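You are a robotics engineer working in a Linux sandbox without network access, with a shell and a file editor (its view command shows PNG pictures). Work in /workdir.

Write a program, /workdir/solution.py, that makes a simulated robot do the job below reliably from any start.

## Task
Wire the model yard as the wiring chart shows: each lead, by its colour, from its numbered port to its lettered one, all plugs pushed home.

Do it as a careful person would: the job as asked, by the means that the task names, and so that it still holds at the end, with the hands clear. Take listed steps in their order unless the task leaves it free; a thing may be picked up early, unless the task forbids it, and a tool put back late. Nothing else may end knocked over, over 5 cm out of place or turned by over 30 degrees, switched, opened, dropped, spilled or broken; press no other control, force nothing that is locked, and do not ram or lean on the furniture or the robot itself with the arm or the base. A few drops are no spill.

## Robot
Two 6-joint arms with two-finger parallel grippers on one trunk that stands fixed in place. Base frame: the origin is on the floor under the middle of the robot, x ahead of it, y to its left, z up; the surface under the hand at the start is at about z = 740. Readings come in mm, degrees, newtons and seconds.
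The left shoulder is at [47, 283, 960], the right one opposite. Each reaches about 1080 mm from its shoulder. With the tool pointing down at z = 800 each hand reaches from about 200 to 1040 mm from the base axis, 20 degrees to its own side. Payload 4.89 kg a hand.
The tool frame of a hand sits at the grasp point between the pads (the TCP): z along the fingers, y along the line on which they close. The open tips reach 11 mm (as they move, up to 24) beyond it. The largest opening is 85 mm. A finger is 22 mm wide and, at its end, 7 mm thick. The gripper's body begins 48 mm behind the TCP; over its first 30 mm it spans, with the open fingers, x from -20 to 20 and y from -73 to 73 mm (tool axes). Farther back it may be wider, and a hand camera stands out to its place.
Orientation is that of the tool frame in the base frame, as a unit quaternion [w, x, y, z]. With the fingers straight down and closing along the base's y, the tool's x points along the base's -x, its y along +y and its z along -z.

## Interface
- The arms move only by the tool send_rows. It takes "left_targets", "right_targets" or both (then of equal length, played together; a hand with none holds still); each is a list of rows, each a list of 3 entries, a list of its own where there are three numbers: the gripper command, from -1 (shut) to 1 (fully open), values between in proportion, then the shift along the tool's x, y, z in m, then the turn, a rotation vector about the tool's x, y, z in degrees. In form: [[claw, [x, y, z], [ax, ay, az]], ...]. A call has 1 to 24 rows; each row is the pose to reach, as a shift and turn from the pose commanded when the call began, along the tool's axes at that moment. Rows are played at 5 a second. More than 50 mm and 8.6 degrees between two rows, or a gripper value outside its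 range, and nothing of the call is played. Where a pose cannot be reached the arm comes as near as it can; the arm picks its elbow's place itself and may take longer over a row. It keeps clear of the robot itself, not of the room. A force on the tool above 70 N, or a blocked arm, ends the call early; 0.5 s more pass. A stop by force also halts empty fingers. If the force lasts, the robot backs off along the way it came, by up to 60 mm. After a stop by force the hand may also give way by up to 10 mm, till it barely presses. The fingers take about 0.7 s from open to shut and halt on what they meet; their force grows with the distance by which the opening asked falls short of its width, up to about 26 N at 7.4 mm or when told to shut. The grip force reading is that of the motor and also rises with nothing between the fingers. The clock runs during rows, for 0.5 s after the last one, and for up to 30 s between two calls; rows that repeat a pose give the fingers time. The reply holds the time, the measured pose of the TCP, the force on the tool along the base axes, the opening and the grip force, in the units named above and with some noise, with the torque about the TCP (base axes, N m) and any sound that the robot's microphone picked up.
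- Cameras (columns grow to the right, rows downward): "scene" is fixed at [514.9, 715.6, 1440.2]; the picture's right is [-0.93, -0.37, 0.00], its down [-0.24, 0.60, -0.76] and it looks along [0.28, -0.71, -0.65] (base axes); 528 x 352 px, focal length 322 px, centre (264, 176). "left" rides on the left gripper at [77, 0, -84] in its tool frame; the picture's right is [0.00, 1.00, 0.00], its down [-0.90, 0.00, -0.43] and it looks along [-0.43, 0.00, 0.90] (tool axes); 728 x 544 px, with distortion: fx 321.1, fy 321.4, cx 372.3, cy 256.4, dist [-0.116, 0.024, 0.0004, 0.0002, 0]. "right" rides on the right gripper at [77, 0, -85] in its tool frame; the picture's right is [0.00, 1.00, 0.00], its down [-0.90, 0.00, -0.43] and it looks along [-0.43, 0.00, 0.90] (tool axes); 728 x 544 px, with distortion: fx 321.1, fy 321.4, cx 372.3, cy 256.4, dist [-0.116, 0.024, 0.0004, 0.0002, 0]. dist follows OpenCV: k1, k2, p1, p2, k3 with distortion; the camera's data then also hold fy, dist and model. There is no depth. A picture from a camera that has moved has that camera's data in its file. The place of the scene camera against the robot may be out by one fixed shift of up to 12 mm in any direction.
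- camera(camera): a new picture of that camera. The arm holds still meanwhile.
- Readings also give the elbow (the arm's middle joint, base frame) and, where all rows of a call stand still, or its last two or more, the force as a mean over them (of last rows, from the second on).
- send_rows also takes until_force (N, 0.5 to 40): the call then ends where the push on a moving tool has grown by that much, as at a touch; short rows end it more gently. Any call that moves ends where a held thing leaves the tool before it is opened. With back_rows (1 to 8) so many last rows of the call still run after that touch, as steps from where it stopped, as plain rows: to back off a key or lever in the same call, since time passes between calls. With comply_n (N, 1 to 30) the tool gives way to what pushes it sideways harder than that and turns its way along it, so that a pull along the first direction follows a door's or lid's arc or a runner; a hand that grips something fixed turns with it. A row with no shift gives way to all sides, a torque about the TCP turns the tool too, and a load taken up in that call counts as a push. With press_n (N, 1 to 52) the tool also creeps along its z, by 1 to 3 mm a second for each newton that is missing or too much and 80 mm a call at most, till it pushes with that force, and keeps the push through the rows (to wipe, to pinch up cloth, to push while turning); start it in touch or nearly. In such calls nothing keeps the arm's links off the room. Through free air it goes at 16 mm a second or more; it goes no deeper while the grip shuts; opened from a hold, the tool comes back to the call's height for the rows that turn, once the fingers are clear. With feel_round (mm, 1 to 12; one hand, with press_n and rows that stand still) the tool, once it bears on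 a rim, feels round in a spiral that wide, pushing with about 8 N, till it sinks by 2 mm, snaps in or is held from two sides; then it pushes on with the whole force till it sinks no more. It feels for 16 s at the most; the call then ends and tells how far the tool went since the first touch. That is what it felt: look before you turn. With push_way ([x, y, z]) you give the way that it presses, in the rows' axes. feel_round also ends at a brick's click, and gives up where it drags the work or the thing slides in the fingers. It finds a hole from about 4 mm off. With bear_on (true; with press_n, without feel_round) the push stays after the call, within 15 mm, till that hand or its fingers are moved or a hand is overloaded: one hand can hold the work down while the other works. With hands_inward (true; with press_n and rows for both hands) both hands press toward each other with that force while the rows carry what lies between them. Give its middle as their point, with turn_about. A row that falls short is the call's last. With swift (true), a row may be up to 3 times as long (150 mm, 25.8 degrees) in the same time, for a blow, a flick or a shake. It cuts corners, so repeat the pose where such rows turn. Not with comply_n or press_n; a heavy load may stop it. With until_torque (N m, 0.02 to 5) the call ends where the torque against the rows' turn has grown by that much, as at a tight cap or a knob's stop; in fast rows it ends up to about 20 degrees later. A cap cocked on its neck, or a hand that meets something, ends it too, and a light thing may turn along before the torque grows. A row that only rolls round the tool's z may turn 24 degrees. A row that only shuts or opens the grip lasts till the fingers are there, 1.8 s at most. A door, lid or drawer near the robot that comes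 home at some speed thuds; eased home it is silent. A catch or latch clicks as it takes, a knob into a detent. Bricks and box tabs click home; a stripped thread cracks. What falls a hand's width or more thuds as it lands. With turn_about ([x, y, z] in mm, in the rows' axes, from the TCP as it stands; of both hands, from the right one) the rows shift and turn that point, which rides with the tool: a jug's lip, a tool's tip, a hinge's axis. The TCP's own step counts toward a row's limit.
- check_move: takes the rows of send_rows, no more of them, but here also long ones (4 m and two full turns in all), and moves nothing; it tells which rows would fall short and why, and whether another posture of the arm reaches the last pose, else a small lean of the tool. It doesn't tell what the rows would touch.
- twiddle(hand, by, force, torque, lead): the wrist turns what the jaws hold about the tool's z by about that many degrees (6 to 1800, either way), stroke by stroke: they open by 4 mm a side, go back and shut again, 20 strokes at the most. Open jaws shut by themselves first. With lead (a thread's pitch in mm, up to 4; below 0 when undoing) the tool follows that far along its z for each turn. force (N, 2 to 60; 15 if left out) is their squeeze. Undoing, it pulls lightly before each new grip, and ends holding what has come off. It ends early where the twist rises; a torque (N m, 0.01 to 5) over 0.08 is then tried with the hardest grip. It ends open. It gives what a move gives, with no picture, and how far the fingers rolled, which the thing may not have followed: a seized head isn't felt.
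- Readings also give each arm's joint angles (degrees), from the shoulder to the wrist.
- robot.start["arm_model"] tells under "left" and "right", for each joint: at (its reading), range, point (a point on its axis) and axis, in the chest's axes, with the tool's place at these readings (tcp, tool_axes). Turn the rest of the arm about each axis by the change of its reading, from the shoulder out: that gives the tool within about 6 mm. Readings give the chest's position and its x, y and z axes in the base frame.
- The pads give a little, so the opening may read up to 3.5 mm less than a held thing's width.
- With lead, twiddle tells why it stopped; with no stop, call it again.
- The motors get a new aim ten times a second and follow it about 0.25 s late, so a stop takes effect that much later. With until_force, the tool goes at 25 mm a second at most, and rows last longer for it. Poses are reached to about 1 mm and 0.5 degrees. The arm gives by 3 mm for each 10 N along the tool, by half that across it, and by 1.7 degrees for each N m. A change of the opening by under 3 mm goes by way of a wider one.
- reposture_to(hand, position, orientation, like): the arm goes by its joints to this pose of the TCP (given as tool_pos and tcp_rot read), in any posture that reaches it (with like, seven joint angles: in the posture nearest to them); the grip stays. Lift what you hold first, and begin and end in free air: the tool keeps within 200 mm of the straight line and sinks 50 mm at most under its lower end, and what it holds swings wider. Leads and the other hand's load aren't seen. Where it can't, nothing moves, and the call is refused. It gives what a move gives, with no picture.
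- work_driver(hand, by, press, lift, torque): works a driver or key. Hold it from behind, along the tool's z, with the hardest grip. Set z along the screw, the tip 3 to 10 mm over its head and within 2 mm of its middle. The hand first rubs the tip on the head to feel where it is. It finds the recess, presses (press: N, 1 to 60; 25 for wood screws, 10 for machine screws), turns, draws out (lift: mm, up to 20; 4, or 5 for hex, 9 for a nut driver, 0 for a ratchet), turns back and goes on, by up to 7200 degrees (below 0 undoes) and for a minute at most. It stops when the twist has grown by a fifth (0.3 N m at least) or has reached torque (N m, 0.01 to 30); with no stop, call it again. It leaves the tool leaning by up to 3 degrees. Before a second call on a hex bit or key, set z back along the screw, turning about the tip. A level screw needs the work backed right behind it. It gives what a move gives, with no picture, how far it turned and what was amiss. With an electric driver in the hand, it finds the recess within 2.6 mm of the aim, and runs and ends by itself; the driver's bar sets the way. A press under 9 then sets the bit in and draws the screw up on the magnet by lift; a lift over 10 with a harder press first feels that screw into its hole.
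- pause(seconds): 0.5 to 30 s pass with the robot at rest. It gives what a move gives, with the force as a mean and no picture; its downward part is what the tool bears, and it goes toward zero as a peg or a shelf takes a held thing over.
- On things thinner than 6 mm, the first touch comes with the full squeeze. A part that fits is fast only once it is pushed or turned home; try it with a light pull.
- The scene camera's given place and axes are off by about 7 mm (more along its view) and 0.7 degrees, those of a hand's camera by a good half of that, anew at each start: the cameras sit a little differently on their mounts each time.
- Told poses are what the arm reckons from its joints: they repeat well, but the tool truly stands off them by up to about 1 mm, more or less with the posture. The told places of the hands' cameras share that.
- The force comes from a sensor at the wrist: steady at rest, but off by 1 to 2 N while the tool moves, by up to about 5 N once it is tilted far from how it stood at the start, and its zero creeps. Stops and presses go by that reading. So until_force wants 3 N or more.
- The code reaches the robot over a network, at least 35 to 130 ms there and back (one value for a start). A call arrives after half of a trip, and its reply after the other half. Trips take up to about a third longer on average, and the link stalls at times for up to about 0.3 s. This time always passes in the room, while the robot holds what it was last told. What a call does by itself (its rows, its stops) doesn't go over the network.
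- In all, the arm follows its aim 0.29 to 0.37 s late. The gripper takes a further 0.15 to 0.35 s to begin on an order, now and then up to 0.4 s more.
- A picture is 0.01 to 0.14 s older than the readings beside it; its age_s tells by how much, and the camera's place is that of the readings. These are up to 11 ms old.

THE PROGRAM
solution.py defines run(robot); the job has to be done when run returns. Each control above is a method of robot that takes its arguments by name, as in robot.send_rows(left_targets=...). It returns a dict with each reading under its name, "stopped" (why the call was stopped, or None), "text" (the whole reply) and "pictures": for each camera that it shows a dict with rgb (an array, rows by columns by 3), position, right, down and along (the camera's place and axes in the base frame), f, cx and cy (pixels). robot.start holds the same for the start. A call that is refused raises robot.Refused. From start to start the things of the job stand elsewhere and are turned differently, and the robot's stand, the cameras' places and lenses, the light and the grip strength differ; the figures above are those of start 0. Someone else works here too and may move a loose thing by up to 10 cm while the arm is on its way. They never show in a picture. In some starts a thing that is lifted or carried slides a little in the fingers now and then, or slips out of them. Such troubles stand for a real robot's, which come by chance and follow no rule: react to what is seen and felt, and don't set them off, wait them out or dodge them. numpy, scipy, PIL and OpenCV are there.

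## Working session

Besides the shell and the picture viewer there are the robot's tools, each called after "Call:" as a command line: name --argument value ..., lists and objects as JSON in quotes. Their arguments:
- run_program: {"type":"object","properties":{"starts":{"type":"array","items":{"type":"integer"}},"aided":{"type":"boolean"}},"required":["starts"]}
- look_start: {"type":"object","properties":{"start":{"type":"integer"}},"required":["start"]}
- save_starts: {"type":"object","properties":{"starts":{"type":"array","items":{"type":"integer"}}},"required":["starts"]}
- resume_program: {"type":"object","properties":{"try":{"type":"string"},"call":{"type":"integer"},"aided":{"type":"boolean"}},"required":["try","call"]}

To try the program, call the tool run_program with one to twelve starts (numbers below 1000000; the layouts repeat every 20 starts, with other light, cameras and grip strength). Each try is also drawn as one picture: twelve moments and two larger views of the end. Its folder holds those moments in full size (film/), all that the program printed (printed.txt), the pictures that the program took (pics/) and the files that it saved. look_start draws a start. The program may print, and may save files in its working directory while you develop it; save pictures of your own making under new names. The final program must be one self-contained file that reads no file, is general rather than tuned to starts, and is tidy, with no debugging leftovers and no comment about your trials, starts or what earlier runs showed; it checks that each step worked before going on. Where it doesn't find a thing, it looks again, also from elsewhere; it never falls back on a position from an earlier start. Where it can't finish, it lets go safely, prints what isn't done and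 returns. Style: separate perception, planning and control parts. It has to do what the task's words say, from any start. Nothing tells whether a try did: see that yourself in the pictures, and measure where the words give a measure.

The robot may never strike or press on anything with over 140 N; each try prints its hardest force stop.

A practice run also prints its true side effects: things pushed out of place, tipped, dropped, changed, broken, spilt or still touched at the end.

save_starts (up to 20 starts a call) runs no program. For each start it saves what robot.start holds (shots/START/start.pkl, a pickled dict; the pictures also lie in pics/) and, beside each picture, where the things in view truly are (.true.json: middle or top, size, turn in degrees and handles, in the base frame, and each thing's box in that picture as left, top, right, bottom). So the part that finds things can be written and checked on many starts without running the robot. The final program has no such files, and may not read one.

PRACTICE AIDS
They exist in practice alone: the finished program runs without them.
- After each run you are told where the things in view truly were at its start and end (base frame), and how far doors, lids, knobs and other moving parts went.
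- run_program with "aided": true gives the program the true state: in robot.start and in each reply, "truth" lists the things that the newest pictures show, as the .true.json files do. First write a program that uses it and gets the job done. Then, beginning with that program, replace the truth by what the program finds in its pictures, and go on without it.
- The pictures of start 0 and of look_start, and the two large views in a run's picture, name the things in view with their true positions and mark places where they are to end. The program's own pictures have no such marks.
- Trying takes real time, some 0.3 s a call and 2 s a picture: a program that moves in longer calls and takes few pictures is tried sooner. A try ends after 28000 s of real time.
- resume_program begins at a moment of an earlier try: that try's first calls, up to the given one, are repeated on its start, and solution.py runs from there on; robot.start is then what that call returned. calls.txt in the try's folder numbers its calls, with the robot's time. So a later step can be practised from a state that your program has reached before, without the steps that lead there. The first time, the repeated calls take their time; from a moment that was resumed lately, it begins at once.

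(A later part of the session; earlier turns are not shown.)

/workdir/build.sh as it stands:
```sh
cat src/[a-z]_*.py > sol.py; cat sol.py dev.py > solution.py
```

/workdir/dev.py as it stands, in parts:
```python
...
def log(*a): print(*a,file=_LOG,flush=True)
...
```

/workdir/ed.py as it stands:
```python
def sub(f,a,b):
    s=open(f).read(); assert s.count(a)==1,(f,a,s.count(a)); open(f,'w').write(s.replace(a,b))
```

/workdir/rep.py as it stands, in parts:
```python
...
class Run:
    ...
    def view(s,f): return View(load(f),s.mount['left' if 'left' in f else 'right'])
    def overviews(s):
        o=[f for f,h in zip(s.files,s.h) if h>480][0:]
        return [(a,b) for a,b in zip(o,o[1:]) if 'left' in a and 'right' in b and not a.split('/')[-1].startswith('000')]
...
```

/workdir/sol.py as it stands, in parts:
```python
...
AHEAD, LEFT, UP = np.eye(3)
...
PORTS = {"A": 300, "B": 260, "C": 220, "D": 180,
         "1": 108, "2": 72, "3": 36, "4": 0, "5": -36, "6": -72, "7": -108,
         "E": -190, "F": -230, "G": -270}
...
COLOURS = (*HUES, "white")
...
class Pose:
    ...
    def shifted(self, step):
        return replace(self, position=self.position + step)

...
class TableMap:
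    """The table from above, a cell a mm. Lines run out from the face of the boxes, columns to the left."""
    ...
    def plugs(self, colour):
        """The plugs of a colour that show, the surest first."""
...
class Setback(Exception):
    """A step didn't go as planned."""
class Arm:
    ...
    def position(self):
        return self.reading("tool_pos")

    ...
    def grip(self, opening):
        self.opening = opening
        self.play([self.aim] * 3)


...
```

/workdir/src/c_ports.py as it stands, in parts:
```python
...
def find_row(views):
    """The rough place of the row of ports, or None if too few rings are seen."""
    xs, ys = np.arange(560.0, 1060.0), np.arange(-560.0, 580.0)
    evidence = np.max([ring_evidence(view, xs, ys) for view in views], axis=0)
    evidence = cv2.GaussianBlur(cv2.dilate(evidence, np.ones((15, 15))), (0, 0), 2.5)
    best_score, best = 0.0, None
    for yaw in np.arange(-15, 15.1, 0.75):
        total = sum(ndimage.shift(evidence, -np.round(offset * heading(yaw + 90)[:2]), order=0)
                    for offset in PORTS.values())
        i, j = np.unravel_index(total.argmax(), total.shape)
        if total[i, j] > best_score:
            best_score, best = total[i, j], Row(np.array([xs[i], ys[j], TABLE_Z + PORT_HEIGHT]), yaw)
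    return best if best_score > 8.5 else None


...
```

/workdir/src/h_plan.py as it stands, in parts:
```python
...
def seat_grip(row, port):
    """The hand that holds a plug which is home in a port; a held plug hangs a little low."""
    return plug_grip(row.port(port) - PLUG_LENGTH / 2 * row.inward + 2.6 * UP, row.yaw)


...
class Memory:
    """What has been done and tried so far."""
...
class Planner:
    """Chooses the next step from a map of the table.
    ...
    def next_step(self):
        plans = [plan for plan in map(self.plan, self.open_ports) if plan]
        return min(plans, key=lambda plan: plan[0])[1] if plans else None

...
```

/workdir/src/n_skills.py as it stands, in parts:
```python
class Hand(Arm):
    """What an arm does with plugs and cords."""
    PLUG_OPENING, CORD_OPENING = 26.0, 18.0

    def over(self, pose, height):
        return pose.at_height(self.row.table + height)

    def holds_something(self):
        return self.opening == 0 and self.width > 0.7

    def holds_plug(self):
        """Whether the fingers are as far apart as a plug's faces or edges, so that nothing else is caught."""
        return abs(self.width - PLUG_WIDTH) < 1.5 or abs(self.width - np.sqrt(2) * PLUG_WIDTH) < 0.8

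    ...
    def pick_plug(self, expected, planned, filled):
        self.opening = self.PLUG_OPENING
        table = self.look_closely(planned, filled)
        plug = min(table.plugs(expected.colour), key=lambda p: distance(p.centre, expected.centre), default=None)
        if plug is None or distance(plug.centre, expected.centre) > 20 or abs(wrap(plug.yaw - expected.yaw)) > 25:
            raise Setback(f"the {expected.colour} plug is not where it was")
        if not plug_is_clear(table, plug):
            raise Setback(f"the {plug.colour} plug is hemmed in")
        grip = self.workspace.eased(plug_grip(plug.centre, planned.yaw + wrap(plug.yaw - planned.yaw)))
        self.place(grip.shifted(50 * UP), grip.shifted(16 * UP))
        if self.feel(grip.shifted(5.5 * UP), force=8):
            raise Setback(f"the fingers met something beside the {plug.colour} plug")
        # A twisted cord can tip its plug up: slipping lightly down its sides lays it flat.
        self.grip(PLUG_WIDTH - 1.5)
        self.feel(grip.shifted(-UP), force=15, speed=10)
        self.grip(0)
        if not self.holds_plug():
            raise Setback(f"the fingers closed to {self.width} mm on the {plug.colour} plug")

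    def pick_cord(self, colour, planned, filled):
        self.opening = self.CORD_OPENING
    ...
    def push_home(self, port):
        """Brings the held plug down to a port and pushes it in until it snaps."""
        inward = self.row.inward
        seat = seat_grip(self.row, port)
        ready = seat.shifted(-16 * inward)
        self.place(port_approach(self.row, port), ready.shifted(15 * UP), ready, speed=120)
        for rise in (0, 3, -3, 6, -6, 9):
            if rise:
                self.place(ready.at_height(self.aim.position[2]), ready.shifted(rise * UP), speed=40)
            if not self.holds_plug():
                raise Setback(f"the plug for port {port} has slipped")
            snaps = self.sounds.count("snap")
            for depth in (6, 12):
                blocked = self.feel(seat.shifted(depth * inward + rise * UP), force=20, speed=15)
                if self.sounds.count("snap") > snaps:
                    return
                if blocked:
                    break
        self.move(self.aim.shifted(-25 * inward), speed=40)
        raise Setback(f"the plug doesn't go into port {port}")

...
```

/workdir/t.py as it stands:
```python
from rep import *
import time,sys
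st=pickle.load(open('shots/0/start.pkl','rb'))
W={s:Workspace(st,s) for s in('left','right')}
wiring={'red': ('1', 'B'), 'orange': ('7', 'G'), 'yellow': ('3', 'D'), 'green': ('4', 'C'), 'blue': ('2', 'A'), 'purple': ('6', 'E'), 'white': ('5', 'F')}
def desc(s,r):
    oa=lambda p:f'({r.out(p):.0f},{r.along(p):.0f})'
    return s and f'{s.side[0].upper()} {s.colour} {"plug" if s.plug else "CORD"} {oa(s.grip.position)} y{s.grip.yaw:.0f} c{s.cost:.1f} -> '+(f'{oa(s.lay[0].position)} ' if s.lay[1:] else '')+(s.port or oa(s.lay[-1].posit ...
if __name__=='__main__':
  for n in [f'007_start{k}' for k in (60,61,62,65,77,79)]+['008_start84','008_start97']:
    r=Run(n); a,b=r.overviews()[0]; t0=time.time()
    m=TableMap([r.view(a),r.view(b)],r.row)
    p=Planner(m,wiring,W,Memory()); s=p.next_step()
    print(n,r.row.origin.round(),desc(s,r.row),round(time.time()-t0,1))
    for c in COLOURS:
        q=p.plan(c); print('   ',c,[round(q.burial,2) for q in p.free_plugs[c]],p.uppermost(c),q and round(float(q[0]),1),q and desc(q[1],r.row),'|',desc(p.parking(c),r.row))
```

```bash
cd /workdir && python - <<'E'
from ed import sub
sub('src/h_plan.py','row.inward + 2.6 * UP','row.inward + 1.7 * UP')
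sub('src/n_skills.py','''    PLUG_OPENING, CORD_OPENING = 26.0, 18.0
''','''    PLUG_OPENING, CORD_OPENING = 26.0, 18.0
    droop = 0.0    # how much lower than planned the held plug sits in the fingers
''')
sub('src/n_skills.py','''        self.grip(0)
        if not self.holds_plug():
            raise Setback(f"the fingers closed to {self.width} mm on the {plug.colour} plug")
''','''        self.grip(0)
        self.droop = self.position[2] - grip.position[2]
        if not self.holds_plug():
            raise Setback(f"the fingers closed to {self.width} mm on the {plug.colour} plug")
''')
sub('src/n_skills.py','''        seat = seat_grip(self.row, port)
        ready =''','''        seat = seat_grip(self.row, port).shifted(self.droop * UP)
        ready =''')
sub('src/c_ports.py','best_score > 8.5','best_score > len(PORTS) / 2')
E
sh build.sh; cat > fuzz.py <<'E'
from t import *
import re,random,traceback,warnings
warnings.simplefilter('error')
random.seed(int(sys.argv[1])); t_end=time.time()+float(sys.argv[2]); jobs=[]
for d in sorted(glob.glob('runs/01[0134]_start*')+glob.glob('runs/00[89]_start*')):
    r=Run(d[5:]); T=open(r.d+'/log.txt').read().split('STEP ')[1:]
    jobs+=[(r,k,T) for k in range(1,min(len(T),len(r.overviews()))+1)]
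random.shuffle(jobs); n=bad=none=0; worst=0
for r,step,T in jobs:
    if time.time()>t_end: break
    a,b=r.overviews()[step-1]; mem=Memory()
    for s in T[:step-1]:
        h=s.splitlines()[0]; m=re.search(r' ([A-G1-7])( b[\d.]+)?$',h)
        if 'None' in h: continue
        if 'from' in h: mem.filled.pop(h.split('from ')[1][0],None)
        elif m and 'SETBACK' not in s: mem.filled[m[1]]=h.split()[2]; mem.moves[h.split()[2]]=0
        elif 'SETBACK' not in s: mem.moves[h.split()[2]]+=1
    mode=random.random()
    if mode<0.25 and mem.filled: mem.filled.pop(random.choice(list(mem.filled)))
    elif mode<0.5:
        c=random.choice(COLOURS); mem.filled[random.choice(wiring[c])]=c
    t0=time.time()
    try:
        m=TableMap([r.view(a),r.view(b)],r.row,mem.filled)
        if 0.5<mode<0.75:
            for c in COLOURS:
                for p in m.plugs(c):
                    if random.random()<0.6: mem.failures+=[(c,p.centre)]*2
        if 0.75<mode<0.82:
            m.evidence[random.choice(COLOURS)][:]=0
        s=Planner(m,wiring,W,mem).next_step(); n+=1; worst=max(worst,time.time()-t0)
        if s is None and len(mem.filled)<14: none+=1; print('none',r.d,step,round(mode,2),len(mem.filled))
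    except Exception: bad+=1; print(r.d,step,round(mode,2),traceback.format_exc()[-400:])
print(n,'bad',bad,'none',none,'worst',round(worst,1))
E
(python fuzz.py 1 520 > f1.txt &  python fuzz.py 2 520 > f2.txt; wait); cat f1.txt f2.txt | cut -c1-200 | tail -50
```

```text
245 bad 0 none 0 worst 3.6
242 bad 0 none 0 worst 4.0Exception ignored in: <_io.FileIO name='runs/008_start80/cal.pkl' mode='rb' closefd=True>
Traceback (most recent call last):
  File "/workdir/rep.py", line 6, in __init__
    s.d='runs/'+name; c=pickle.load(open(s.d+'/cal.pkl','rb'))
ResourceWarning: unclosed file <_io.BufferedReader name='runs/008_start80/cal.pkl'>
Exception ignored in: <_io.FileIO name='runs/008_start80/pics/000_left.json' mode='rb' closefd=True>
Traceback (most recent call last):
  File "/workdir/rep.py", line 11, in __init__
    s.h=[json.load(open(f[:-3]+'json'))['position'][2]-740 for f in s.files]
ResourceWarning: unclosed file <_io.TextIOWrapper name='runs/008_start80/pics/000_left.json' mode='r' encoding='UTF-8'>
Exception ignored in: <_io.FileIO name='runs/008_start80/pics/000_right.json' mode='rb' closefd=True>
Traceback (most recent call last):
  File "/workdir/rep.py", line 11, in __init__
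    s.h=[json.load(open(f[:-3]+'json'))['position'][2]-740 for f in s.files]
ResourceWarning: unclosed file <_io.TextIOWrapper name='runs/008_start80/pics/000_right.json' mode='r' encoding='UTF-8'>
Exception ignored in: <_io.FileIO name='runs/008_start80/pics/003_left.json' mode='rb' closefd=True>
Traceback (most recent call last):
  File "/workdir/rep.py", line 11, in __init__
    s.h=[json.load(open(f[:-3]+'json'))['position'][2]-740 for f in s.files]
ResourceWarning: unclosed file <_io.TextIOWrapper name='runs/008_start80/pics/003_left.json' mode='r' encoding='UTF-8'>
Exception ignored in: <_io.FileIO name='runs/008_start80/pics/004_right.json' mode='rb' closefd=True>
Traceback (most recent call last):
  File "/workdir/rep.py", line 11, in __init__
    s.h=[json.load(open(f[:-3]+'json'))['position'][2]-740 for f in s.files]
ResourceWarning: unclosed file <_io.TextIOWrapper name='runs/008_start80/pics/004_right.json' mode='r' encoding='UTF-8'>
Exception ignored in: <_io.FileIO name='runs/008_start80/pics/008_left.json' mode='rb' closefd=True>
Traceback (most recent call last):
  File "/workdir/rep.py", line 11, in __init__
    s.h=[json.load(open(f[:-3]+'json'))['position'][2]-740 for f in s.files]
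ResourceWarning: unclosed file <_io.TextIOWrapper name='runs/008_start80/pics/008_left.json' mode='r' encoding='UTF-8'>
Exception ignored in: <_io.FileIO name='runs/008_start80/pics/011_left.json' mode='rb' closefd=True>
Traceback (most recent call last):
  File "/workdir/rep.py", line 11, in __init__
    s.h=[json.load(open(f[:-3]+'json'))['position'][2]-740 for f in s.files]
ResourceWarning: unclosed file <_io.TextIOWrapper name='runs/008_start80/pics/011_left.json' mode='r' encoding='UTF-8'>
Exception ignored in: <_io.FileIO name='runs/008_start80/pics/013_left.json' mode='rb' closefd=True>
Traceback (most recent call last):
  File "/workdir/rep.py", line 11, in __init__
    s.h=[json.load(open(f[:-3]+'json'))['position'][2]-740 for f in s.files]
ResourceWarning: unclosed file <_io.TextIOWrapper name='runs/008_start80/pics/013_left.json' mode='r' encoding='UTF-8'>
Exception ignored in: <_io.FileIO name='runs/008_start80/pics/016_left.json' mode='rb' closefd=True>
Traceback (most recent call last):
  File "/workdir/rep.py", line 11, in __init__
    s.h=[json.load(open(f[:-3]+'json'))['position'][2]-740 for f in s.files]
ResourceWarning: unclosed file <_io.TextIOWrapper name='runs/008_start80/pics/016_left.json' mode='r' encoding='UTF-8'>
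Exception ignored in: <_io.FileIO name='runs/008_start80/pics/018_left.json' mode='rb' closefd=True>
Traceback (most recent call last):
  File "/workdir/rep.py", line 11, in __init__
    s.h=[json.load(open(f[:-3]+'json'))['position'][2]-740 for f in s.files]
ResourceWarning: unclosed file <_io.TextIOWrapper name='runs/008_start80/pics/018_left.json' mode='r' encoding='UTF-8'>
Exception ignored in: <_io.FileIO name='runs/008_start80/pics/021_left.json' mode='rb' closefd=True>
Traceback (most recent call last):
  File "/workdir/rep.py", line 11, in __init__
    s.h=[json.load(open(f[:-3]+'json'))['position'][2]-740 for f in s.files]
ResourceWarning: unclosed file <_io.TextIOWrapper name='runs/008_start80/pics/021_left.json' mode='r' encoding='UTF-8'>
Exception ignored in: <_io.FileIO name='runs/008_start80/pics/025_right.json' mode='rb' closefd=True>
Traceback (most recent call last):
  File "/workdir/rep.py", line 11, in __init__
    s.h=[json.load(open(f[:-3]+'json'))['position'][2]-740 for f in s.files]
ResourceWarning: unclosed file <_io.TextIOWrapper name='runs/008_start80/pics/025_right.json' mode='r' encoding='UTF-8'>
Exception ignored in: <_io.FileIO name='runs/008_start80/pics/028_right.json' mode='rb' closefd=True>
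Traceback (most recent call last):
  File "/workdir/rep.py", line 11, in __init__
    s.h=[json.load(open(f[:-3]+'json'))['position'][2]-740 for f in s.files]
ResourceWarning: unclosed file <_io.TextIOWrapper name='runs/008_start80/pics/028_right.json' mode='r' encoding='UTF-8'>
Exception ignored in: <_io.FileIO name='runs/008_start80/pics/030_right.json' mode='rb' closefd=True>
Traceback (most recent call last):
  File "/workdir/rep.py", line 11, in __init__
    s.h=[json.load(open(f[:-3]+'json'))['position'][2]-740 for f in s.files]
ResourceWarning: unclosed file <_io.TextIOWrapper name='runs/008_start80/pics/030_right.json' mode='r' encoding='UTF-8'>
Exception ignored in: <_io.FileIO name='runs/008_start80/pics/033_right.json' mode='rb' closefd=True>
Traceback (most recent call last):
  File "/workdir/rep.py", line 11, in __init__
    s.h=[json.load(open(f[:-3]+'json'))['position'][2]-740 for f in s.files]
ResourceWarning: unclosed file <_io.TextIOWrapper name='runs/008_start80/pics/033_right.json' mode='r' encoding='UTF-8'>
Exception ignored in: <_io.FileIO name='runs/008_start80/pics/035_right.json' mode='rb' closefd=True>
Traceback (most recent call last):
  File "/workdir/rep.py", line 11, in __init__
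    s.h=[json.load(open(f[:-3]+'json'))['position'][2]-740 for f in s.files]
ResourceWarning: unclosed file <_io.TextIOWrapper name='runs/008_start80/pics/035_right.json' mode='r' encoding='UTF-8'>
Exception ignored in: <_io.FileIO name='runs/008_start80/pics/038_right.json' mode='rb' closefd=True>
Traceback (most recent call last):
  File "/workdir/rep.py", line 11, in __init__
    s.h=[json.load(open(f[:-3]+'json'))['position'][2]-740 for f in s.files]
ResourceWarning: unclosed file <_io.TextIOWrapper name='runs/008_start80/pics/038_right.json' mode='r' encoding='UTF-8'>
Exception ignored in: <_io.FileIO name='runs/008_start80/pics/040_right.json' mode='rb' closefd=True>
Traceback (most recent call last):
  File "/workdir/rep.py", line 11, in __init__
    s.h=[json.load(open(f[:-3]+'json'))['position'][2]-740 for f in s.files]
ResourceWarning: unclosed file <_io.TextIOWrapper name='runs/008_start80/pics/040_right.json' mode='r' encoding='UTF-8'>
Exception ignored in: <_io.FileIO name='runs/008_start80/pics/044_left.json' mode='rb' closefd=True>
Traceback (most recent call last):
  File "/workdir/rep.py", line 11, in __init__
    s.h=[json.load(open(f[:-3]+'json'))['position'][2]-740 for f in s.files]
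ResourceWarning: unclosed file <_io.TextIOWrapper name='runs/008_start80/pics/044_left.json' mode='r' encoding='UTF-8'>
Exception ignored in: <_io.FileIO name='runs/008_start80/pics/045_right.json' mode='rb' closefd=True>
Traceback (most recent call last):
  File "/workdir/rep.py", line 11, in __init__
    s.h=[json.load(open(f[:-3]+'json'))['position'][2]-740 for f in s.files]
ResourceWarning: unclosed file <_io.TextIOWrapper name='runs/008_start80/pics/045_right.json' mode='r' encoding='UTF-8'>
Exception ignored in: <_io.FileIO name='runs/008_start80/pics/049_left.json' mode='rb' closefd=True>
Traceback (most recent call last):
  File "/workdir/rep.py", line 11, in __init__
    s.h=[json.load(open(f[:-3]+'json'))['position'][2]-740 for f in s.files]
ResourceWarning: unclosed file <_io.TextIOWrapper name='runs/008_start80/pics/049_left.json' mode='r' encoding='UTF-8'>
Exception ignored in: <_io.FileIO name='runs/008_start80/pics/068_left.json' mode='rb' closefd=True>
Traceback (most recent call last):
  File "/workdir/rep.py", line 11, in __init__
    s.h=[json.load(open(f[:-3]+'json'))['position'][2]-740 for f in s.files]
ResourceWarning: unclosed file <_io.TextIOWrapper name='runs/008_start80/pics/068_left.json' mode='r' encoding='UTF-8'>
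Exception ignored in: <_io.FileIO name='runs/008_start80/pics/069_right.json' mode='rb' closefd=True>
Traceback (most recent call last):
  File "/workdir/rep.py", line 11, in __init__
    s.h=[json.load(open(f[:-3]+'json'))['position'][2]-740 for f in s.files]
ResourceWarning: unclosed file <_io.TextIOWrapper name='runs/008_start80/pics/069_right.json' mode='r' encoding='UTF-8'>
Exception ignored in: <_io.FileIO name='runs/008_start80/pics/073_left.json' mode='rb' closefd=True>
Traceback (most recent call last):
  File "/workdir/rep.py", line 11, in __init__
    s.h=[json.load(open(f[:-3]+'json'))['position'][2]-740 for f in s.files]
ResourceWarning: unclosed file <_io.TextIOWrapper name='runs/008_start80/pics/073_left.json' mode='r' encoding='UTF-8'>
Exception ignored in: <_io.FileIO name='runs/008_start80/pics/093_left.json' mode='rb' closefd=True>
Traceback (most recent call last):
  File "/workdir/rep.py", line 11, in __init__
    s.h=[json.load(open(f[:-3]+'json'))['position'][2]-740 for f in s.files]
ResourceWarning: unclosed file <_io.TextIOWrapper name='runs/008_start80/pics/093_left.json' mode='r' encoding='UTF-8'>
Exception ignored in: <_io.FileIO name='runs/008_start80/pics/094_right.json' mode='rb' closefd=True>
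Traceback (most recent call last):
  File "/workdir/rep.py", line 11, in __init__
    s.h=[json.load(open(f[:-3]+'json'))['position'][2]-740 for f in s.files]
ResourceWarning: unclosed file <_io.TextIOWrapper name='runs/008_start80/pics/094_right.json' mode='r' encoding='UTF-8'>
Exception ignored in: <_io.FileIO name='runs/008_start80/pics/098_left.json' mode='rb' closefd=True>
Traceback (most recent call last):
  File "/workdir/rep.py", line 11, in __init__
    s.h=[json.load(open(f[:-3]+'json'))['position'][2]-740 for f in s.files]
ResourceWarning: unclosed file <_io.TextIOWrapper name='runs/008_start80/pics/098_left.json' mode='r' encoding='UTF-8'>
Exception ignored in: <_io.FileIO name='runs/008_start80/pics/120_left.json' mode='rb' closefd=True>
Traceback (most recent call last):
  File "/workdir/rep.py", line 11, in __init__
    s.h=[json.load(open(f[:-3]+'json'))['position'][2]-740 for f in s.files]
ResourceWarning: unclosed file <_io.TextIOWrapper name='runs/008_start80/pics/120_left.json' mode='r' encoding='UTF-8'>
Exception ignored in: <_io.FileIO name='runs/008_start80/pics/121_right.json' mode='rb' closefd=True>
Traceback (most recent call last):
  File "/workdir/rep.py", line 11, in __init__
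    s.h=[json.load(open(f[:-3]+'json'))['position'][2]-740 for f in s.files]
ResourceWarning: unclosed file <_io.TextIOWrapper name='runs/008_start80/pics/121_right.json' mode='r' encoding='UTF-8'>
Exception ignored in: <_io.FileIO name='runs/008_start80/pics/125_left.json' mode='rb' closefd=True>
Traceback (most recent call last):
  File "/workdir/rep.py", line 11, in __init__
    s.h=[json.load(open(f[:-3]+'json'))['position'][2]-740 for f in s.files]
ResourceWarning: unclosed file <_io.TextIOWrapper name='runs/008_start80/pics/125_left.json' mode='r' encoding='UTF-8'>
Exception ignored in: <_io.FileIO name='runs/008_start80/pics/144_left.json' mode='rb' closefd=True>
Traceback (most recent call last):
  File "/workdir/rep.py", line 11, in __init__
    s.h=[json.load(open(f[:-3]+'json'))['position'][2]-740 for f in s.files]
ResourceWarning: unclosed file <_io.TextIOWrapper name='runs/008_start80/pics/144_left.json' mode='r' encoding='UTF-8'>
Exception ignored in: <_io.FileIO name='runs/008_start80/pics/145_right.json' mode='rb' closefd=True>
Traceback (most recent call last):
  File "/workdir/rep.py", line 11, in __init__
    s.h=[json.load(open(f[:-3]+'json'))['position'][2]-740 for f in s.files]
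ResourceWarning: unclosed file <_io.TextIOWrapper name='runs/008_start80/pics/145_right.json' mode='r' encoding='UTF-8'>
Exception ignored in: <_io.FileIO name='runs/008_start80/pics/147_left.json' mode='rb' closefd=True>
Traceback (most recent call last):
  File "/workdir/rep.py", line 11, in __init__
    s.h=[json.load(open(f[:-3]+'json'))['position'][2]-740 for f in s.files]
ResourceWarning: unclosed file <_io.TextIOWrapper name='runs/008_start80/pics/147_left.json' mode='r' encoding='UTF-8'>
Exception ignored in: <_io.FileIO name='runs/008_start80/pics/167_left.json' mode='rb' closefd=True>
Traceback (most recent call last):
  File "/workdir/rep.py", line 11, in __init__
    s.h=[json.load(open(f[:-3]+'json'))['position'][2]-740 for f in s.files]
ResourceWarning: unclosed file <_io.TextIOWrapper name='runs/008_start80/pics/167_left.json' mode='r' encoding='UTF-8'>
Exception ignored in: <_io.FileIO name='runs/008_start80/pics/168_right.json' mode='rb' closefd=True>
Traceback (most recent call last):
  File "/workdir/rep.py", line 11, in __init__
    s.h=[json.load(open(f[:-3]+'json'))['position'][2]-740 for f in s.files]
ResourceWarning: unclosed file <_io.TextIOWrapper name='runs/008_start80/pics/168_right.json' mode='r' encoding='UTF-8'>
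Exception ignored in: <_io.FileIO name='runs/008_start80/pics/170_left.json' mode='rb' closefd=True>
Traceback (most recent call last):
  File "/workdir/rep.py", line 11, in __init__
    s.h=[json.load(open(f[:-3]+'json'))['position'][2]-740 for f in s.files]
ResourceWarning: unclosed file <_io.TextIOWrapper name='runs/008_start80/pics/170_left.json' mode='r' encoding='UTF-8'>
Exception ignored in: <_io.FileIO name='runs/008_start80/pics/186_left.json' mode='rb' closefd=True>
Traceback (most recent call last):
  File "/workdir/rep.py", line 11, in __init__
    s.h=[json.load(open(f[:-3]+'json'))['position'][2]-740 for f in s.files]
ResourceWarning: unclosed file <_io.TextIOWrapper name='runs/008_start80/pics/186_left.json' mode='r' encoding='UTF-8'>
Exception ignored in: <_io.FileIO name='runs/008_start80/pics/187_right.json' mode='rb' closefd=True>
Traceback (most recent call last):
  File "/workdir/rep.py", line 11, in __init__
    s.h=[json.load(open(f[:-3]+'json'))['position'][2]-740 for f in s.files]
ResourceWarning: unclosed file <_io.TextIOWrapper name='runs/008_start80/pics/187_right.json' mode='r' encoding='UTF-8'>
Exception ignored in: <_io.FileIO name='runs/008_start80/pics/190_right.json' mode='rb' closefd=True>
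Traceback (most recent call last):
  File "/workdir/rep.py", line 11, in __init__
    s.h=[json.load(open(f[:-3]+'json'))['position'][2]-740 for f in s.files]
ResourceWarning: unclosed file <_io.TextIOWrapper name='runs/008_start80/pics/190_right.json' mode='r' encoding='UTF-8'>
Exception ignored in: <_io.FileIO name='runs/008_start80/pics/208_left.json' mode='rb' closefd=True>
Traceback (most recent call last):
  File "/workdir/rep.py", line 11, in __init__
< truncated lines 199-35525 >
... file <_io.TextIOWrapper name='runs/013_start153/pics/072_left.json' mode='r' encoding='UTF-8'>
Exception ignored in: <_io.FileIO name='runs/013_start153/pics/073_right.json' mode='rb' closefd=True>
Traceback (most recent call last):
  File "/workdir/cam.py", line 19, in load
    p=json.load(open(f.replace('.png','.json'))); p['rgb']=cv2.imread(f)[...,::-1].copy(); return p
ResourceWarning: unclosed file <_io.TextIOWrapper name='runs/013_start153/pics/073_right.json' mode='r' encoding='UTF-8'>
Exception ignored in: <_io.FileIO name='runs/010_start123/pics/270_left.json' mode='rb' closefd=True>
Traceback (most recent call last):
  File "/workdir/cam.py", line 19, in load
    p=json.load(open(f.replace('.png','.json'))); p['rgb']=cv2.imread(f)[...,::-1].copy(); return p
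ResourceWarning: unclosed file <_io.TextIOWrapper name='runs/010_start123/pics/270_left.json' mode='r' encoding='UTF-8'>
Exception ignored in: <_io.FileIO name='runs/010_start123/pics/271_right.json' mode='rb' closefd=True>
Traceback (most recent call last):
  File "/workdir/cam.py", line 19, in load
    p=json.load(open(f.replace('.png','.json'))); p['rgb']=cv2.imread(f)[...,::-1].copy(); return p
ResourceWarning: unclosed file <_io.TextIOWrapper name='runs/010_start123/pics/271_right.json' mode='r' encoding='UTF-8'>
Exception ignored in: <_io.FileIO name='runs/009_start117/pics/396_left.json' mode='rb' closefd=True>
Traceback (most recent call last):
  File "/workdir/cam.py", line 19, in load
    p=json.load(open(f.replace('.png','.json'))); p['rgb']=cv2.imread(f)[...,::-1].copy(); return p
ResourceWarning: unclosed file <_io.TextIOWrapper name='runs/009_start117/pics/396_left.json' mode='r' encoding='UTF-8'>
Exception ignored in: <_io.FileIO name='runs/009_start117/pics/397_right.json' mode='rb' closefd=True>
Traceback (most recent call last):
  File "/workdir/cam.py", line 19, in load
    p=json.load(open(f.replace('.png','.json'))); p['rgb']=cv2.imread(f)[...,::-1].copy(); return p
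ResourceWarning: unclosed file <_io.TextIOWrapper name='runs/009_start117/pics/397_right.json' mode='r' encoding='UTF-8'>
Exception ignored in: <_io.FileIO name='runs/010_start126/pics/175_left.json' mode='rb' closefd=True>
Traceback (most recent call last):
  File "/workdir/cam.py", line 19, in load
    p=json.load(open(f.replace('.png','.json'))); p['rgb']=cv2.imread(f)[...,::-1].copy(); return p
ResourceWarning: unclosed file <_io.TextIOWrapper name='runs/010_start126/pics/175_left.json' mode='r' encoding='UTF-8'>
Exception ignored in: <_io.FileIO name='runs/010_start126/pics/176_right.json' mode='rb' closefd=True>
Traceback (most recent call last):
  File "/workdir/cam.py", line 19, in load
    p=json.load(open(f.replace('.png','.json'))); p['rgb']=cv2.imread(f)[...,::-1].copy(); return p
ResourceWarning: unclosed file <_io.TextIOWrapper name='runs/010_start126/pics/176_right.json' mode='r' encoding='UTF-8'>
Exception ignored in: <_io.FileIO name='runs/009_start105/pics/343_left.json' mode='rb' closefd=True>
Traceback (most recent call last):
  File "/workdir/cam.py", line 19, in load
    p=json.load(open(f.replace('.png','.json'))); p['rgb']=cv2.imread(f)[...,::-1].copy(); return p
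ResourceWarning: unclosed file <_io.TextIOWrapper name='runs/009_start105/pics/343_left.json' mode='r' encoding='UTF-8'>
Exception ignored in: <_io.FileIO name='runs/009_start105/pics/344_right.json' mode='rb' closefd=True>
Traceback (most recent call last):
  File "/workdir/cam.py", line 19, in load
    p=json.load(open(f.replace('.png','.json'))); p['rgb']=cv2.imread(f)[...,::-1].copy(); return p
ResourceWarning: unclosed file <_io.TextIOWrapper name='runs/009_start105/pics/344_right.json' mode='r' encoding='UTF-8'>
Exception ignored in: <_io.FileIO name='runs/013_start151/pics/505_left.json' mode='rb' closefd=True>
Traceback (most recent call last):
  File "/workdir/cam.py", line 19, in load
    p=json.load(open(f.replace('.png','.json'))); p['rgb']=cv2.imread(f)[...,::-1].copy(); return p
ResourceWarning: unclosed file <_io.TextIOWrapper name='runs/013_start151/pics/505_left.json' mode='r' encoding='UTF-8'>
Exception ignored in: <_io.FileIO name='runs/013_start151/pics/506_right.json' mode='rb' closefd=True>
Traceback (most recent call last):
  File "/workdir/cam.py", line 19, in load
    p=json.load(open(f.replace('.png','.json'))); p['rgb']=cv2.imread(f)[...,::-1].copy(); return p
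ResourceWarning: unclosed file <_io.TextIOWrapper name='runs/013_start151/pics/506_right.json' mode='r' encoding='UTF-8'>
Exception ignored in: <_io.FileIO name='runs/011_start131/pics/625_left.json' mode='rb' closefd=True>
Traceback (most recent call last):
  File "/workdir/cam.py", line 19, in load
    p=json.load(open(f.replace('.png','.json'))); p['rgb']=cv2.imread(f)[...,::-1].copy(); return p
ResourceWarning: unclosed file <_io.TextIOWrapper name='runs/011_start131/pics/625_left.json' mode='r' encoding='UTF-8'>
Exception ignored in: <_io.FileIO name='runs/011_start131/pics/626_right.json' mode='rb' closefd=True>
Traceback (most recent call last):
  File "/workdir/cam.py", line 19, in load
    p=json.load(open(f.replace('.png','.json'))); p['rgb']=cv2.imread(f)[...,::-1].copy(); return p
ResourceWarning: unclosed file <_io.TextIOWrapper name='runs/011_start131/pics/626_right.json' mode='r' encoding='UTF-8'>
Exception ignored in: <_io.FileIO name='runs/009_start102/pics/823_left.json' mode='rb' closefd=True>
Traceback (most recent call last):
  File "/workdir/cam.py", line 19, in load
    p=json.load(open(f.replace('.png','.json'))); p['rgb']=cv2.imread(f)[...,::-1].copy(); return p
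ResourceWarning: unclosed file <_io.TextIOWrapper name='runs/009_start102/pics/823_left.json' mode='r' encoding='UTF-8'>
Exception ignored in: <_io.FileIO name='runs/009_start102/pics/824_right.json' mode='rb' closefd=True>
Traceback (most recent call last):
  File "/workdir/cam.py", line 19, in load
    p=json.load(open(f.replace('.png','.json'))); p['rgb']=cv2.imread(f)[...,::-1].copy(); return p
ResourceWarning: unclosed file <_io.TextIOWrapper name='runs/009_start102/pics/824_right.json' mode='r' encoding='UTF-8'>
Exception ignored in: <_io.FileIO name='runs/014_start172/pics/430_left.json' mode='rb' closefd=True>
Traceback (most recent call last):
  File "/workdir/cam.py", line 19, in load
    p=json.load(open(f.replace('.png','.json'))); p['rgb']=cv2.imread(f)[...,::-1].copy(); return p
ResourceWarning: unclosed file <_io.TextIOWrapper name='runs/014_start172/pics/430_left.json' mode='r' encoding='UTF-8'>
Exception ignored in: <_io.FileIO name='runs/014_start172/pics/431_right.json' mode='rb' closefd=True>
Traceback (most recent call last):
  File "/workdir/cam.py", line 19, in load
    p=json.load(open(f.replace('.png','.json'))); p['rgb']=cv2.imread(f)[...,::-1].copy(); return p
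ResourceWarning: unclosed file <_io.TextIOWrapper name='runs/014_start172/pics/431_right.json' mode='r' encoding='UTF-8'>
Exception ignored in: <_io.FileIO name='runs/011_start130/pics/230_left.json' mode='rb' closefd=True>
Traceback (most recent call last):
  File "/workdir/cam.py", line 19, in load
    p=json.load(open(f.replace('.png','.json'))); p['rgb']=cv2.imread(f)[...,::-1].copy(); return p
ResourceWarning: unclosed file <_io.TextIOWrapper name='runs/011_start130/pics/230_left.json' mode='r' encoding='UTF-8'>
Exception ignored in: <_io.FileIO name='runs/011_start130/pics/231_right.json' mode='rb' closefd=True>
Traceback (most recent call last):
  File "/workdir/cam.py", line 19, in load
    p=json.load(open(f.replace('.png','.json'))); p['rgb']=cv2.imread(f)[...,::-1].copy(); return p
ResourceWarning: unclosed file <_io.TextIOWrapper name='runs/011_start130/pics/231_right.json' mode='r' encoding='UTF-8'>
Exception ignored in: <_io.FileIO name='runs/011_start131/pics/408_left.json' mode='rb' closefd=True>
Traceback (most recent call last):
  File "/workdir/cam.py", line 19, in load
    p=json.load(open(f.replace('.png','.json'))); p['rgb']=cv2.imread(f)[...,::-1].copy(); return p
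ResourceWarning: unclosed file <_io.TextIOWrapper name='runs/011_start131/pics/408_left.json' mode='r' encoding='UTF-8'>
Exception ignored in: <_io.FileIO name='runs/011_start131/pics/409_right.json' mode='rb' closefd=True>
Traceback (most recent call last):
  File "/workdir/cam.py", line 19, in load
    p=json.load(open(f.replace('.png','.json'))); p['rgb']=cv2.imread(f)[...,::-1].copy(); return p
ResourceWarning: unclosed file <_io.TextIOWrapper name='runs/011_start131/pics/409_right.json' mode='r' encoding='UTF-8'>
Exception ignored in: <_io.FileIO name='runs/013_start158/pics/073_left.json' mode='rb' closefd=True>
Traceback (most recent call last):
  File "/workdir/cam.py", line 19, in load
    p=json.load(open(f.replace('.png','.json'))); p['rgb']=cv2.imread(f)[...,::-1].copy(); return p
ResourceWarning: unclosed file <_io.TextIOWrapper name='runs/013_start158/pics/073_left.json' mode='r' encoding='UTF-8'>
Exception ignored in: <_io.FileIO name='runs/013_start158/pics/074_right.json' mode='rb' closefd=True>
Traceback (most recent call last):
  File "/workdir/cam.py", line 19, in load
    p=json.load(open(f.replace('.png','.json'))); p['rgb']=cv2.imread(f)[...,::-1].copy(); return p
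ResourceWarning: unclosed file <_io.TextIOWrapper name='runs/013_start158/pics/074_right.json' mode='r' encoding='UTF-8'>
Exception ignored in: <_io.FileIO name='runs/011_start139/pics/115_left.json' mode='rb' closefd=True>
Traceback (most recent call last):
  File "/workdir/cam.py", line 19, in load
    p=json.load(open(f.replace('.png','.json'))); p['rgb']=cv2.imread(f)[...,::-1].copy(); return p
ResourceWarning: unclosed file <_io.TextIOWrapper name='runs/011_start139/pics/115_left.json' mode='r' encoding='UTF-8'>
Exception ignored in: <_io.FileIO name='runs/011_start139/pics/116_right.json' mode='rb' closefd=True>
Traceback (most recent call last):
  File "/workdir/cam.py", line 19, in load
    p=json.load(open(f.replace('.png','.json'))); p['rgb']=cv2.imread(f)[...,::-1].copy(); return p
ResourceWarning: unclosed file <_io.TextIOWrapper name='runs/011_start139/pics/116_right.json' mode='r' encoding='UTF-8'>
Exception ignored in: <_io.FileIO name='runs/013_start144/pics/350_left.json' mode='rb' closefd=True>
Traceback (most recent call last):
  File "/workdir/cam.py", line 19, in load
    p=json.load(open(f.replace('.png','.json'))); p['rgb']=cv2.imread(f)[...,::-1].copy(); return p
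ResourceWarning: unclosed file <_io.TextIOWrapper name='runs/013_start144/pics/350_left.json' mode='r' encoding='UTF-8'>
Exception ignored in: <_io.FileIO name='runs/013_start144/pics/351_right.json' mode='rb' closefd=True>
Traceback (most recent call last):
  File "/workdir/cam.py", line 19, in load
    p=json.load(open(f.replace('.png','.json'))); p['rgb']=cv2.imread(f)[...,::-1].copy(); return p
ResourceWarning: unclosed file <_io.TextIOWrapper name='runs/013_start144/pics/351_right.json' mode='r' encoding='UTF-8'>
Exception ignored in: <_io.FileIO name='runs/009_start102/pics/783_left.json' mode='rb' closefd=True>
Traceback (most recent call last):
  File "/workdir/cam.py", line 19, in load
    p=json.load(open(f.replace('.png','.json'))); p['rgb']=cv2.imread(f)[...,::-1].copy(); return p
ResourceWarning: unclosed file <_io.TextIOWrapper name='runs/009_start102/pics/783_left.json' mode='r' encoding='UTF-8'>
Exception ignored in: <_io.FileIO name='runs/011_start136/pics/117_left.json' mode='rb' closefd=True>
Traceback (most recent call last):
  File "/workdir/cam.py", line 19, in load
    p=json.load(open(f.replace('.png','.json'))); p['rgb']=cv2.imread(f)[...,::-1].copy(); return p
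ResourceWarning: unclosed file <_io.TextIOWrapper name='runs/011_start136/pics/117_left.json' mode='r' encoding='UTF-8'>
Exception ignored in: <_io.FileIO name='runs/009_start102/pics/784_right.json' mode='rb' closefd=True>
Traceback (most recent call last):
  File "/workdir/cam.py", line 19, in load
    p=json.load(open(f.replace('.png','.json'))); p['rgb']=cv2.imread(f)[...,::-1].copy(); return p
ResourceWarning: unclosed file <_io.TextIOWrapper name='runs/009_start102/pics/784_right.json' mode='r' encoding='UTF-8'>
Exception ignored in: <_io.FileIO name='runs/011_start136/pics/118_right.json' mode='rb' closefd=True>
Traceback (most recent call last):
  File "/workdir/cam.py", line 19, in load
    p=json.load(open(f.replace('.png','.json'))); p['rgb']=cv2.imread(f)[...,::-1].copy(); return p
ResourceWarning: unclosed file <_io.TextIOWrapper name='runs/011_start136/pics/118_right.json' mode='r' encoding='UTF-8'>
Exception ignored in: <_io.FileIO name='runs/010_start122/pics/291_left.json' mode='rb' closefd=True>
Traceback (most recent call last):
  File "/workdir/cam.py", line 19, in load
    p=json.load(open(f.replace('.png','.json'))); p['rgb']=cv2.imread(f)[...,::-1].copy(); return p
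ResourceWarning: unclosed file <_io.TextIOWrapper name='runs/010_start122/pics/291_left.json' mode='r' encoding='UTF-8'>
Exception ignored in: <_io.FileIO name='runs/010_start122/pics/292_right.json' mode='rb' closefd=True>
Traceback (most recent call last):
  File "/workdir/cam.py", line 19, in load
    p=json.load(open(f.replace('.png','.json'))); p['rgb']=cv2.imread(f)[...,::-1].copy(); return p
ResourceWarning: unclosed file <_io.TextIOWrapper name='runs/010_start122/pics/292_right.json' mode='r' encoding='UTF-8'>
Exception ignored in: <_io.FileIO name='runs/014_start179/pics/167_left.json' mode='rb' closefd=True>
Traceback (most recent call last):
  File "/workdir/cam.py", line 19, in load
    p=json.load(open(f.replace('.png','.json'))); p['rgb']=cv2.imread(f)[...,::-1].copy(); return p
ResourceWarning: unclosed file <_io.TextIOWrapper name='runs/014_start179/pics/167_left.json' mode='r' encoding='UTF-8'>
Exception ignored in: <_io.FileIO name='runs/014_start179/pics/168_right.json' mode='rb' closefd=True>
Traceback (most recent call last):
  File "/workdir/cam.py", line 19, in load
    p=json.load(open(f.replace('.png','.json'))); p['rgb']=cv2.imread(f)[...,::-1].copy(); return p
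ResourceWarning: unclosed file <_io.TextIOWrapper name='runs/014_start179/pics/168_right.json' mode='r' encoding='UTF-8'>
Exception ignored in: <_io.FileIO name='runs/013_start151/pics/480_left.json' mode='rb' closefd=True>
Traceback (most recent call last):
  File "/workdir/cam.py", line 19, in load
    p=json.load(open(f.replace('.png','.json'))); p['rgb']=cv2.imread(f)[...,::-1].copy(); return p
ResourceWarning: unclosed file <_io.TextIOWrapper name='runs/013_start151/pics/480_left.json' mode='r' encoding='UTF-8'>
Exception ignored in: <_io.FileIO name='runs/013_start151/pics/481_right.json' mode='rb' closefd=True>
Traceback (most recent call last):
  File "/workdir/cam.py", line 19, in load
    p=json.load(open(f.replace('.png','.json'))); p['rgb']=cv2.imread(f)[...,::-1].copy(); return p
ResourceWarning: unclosed file <_io.TextIOWrapper name='runs/013_start151/pics/481_right.json' mode='r' encoding='UTF-8'>
```

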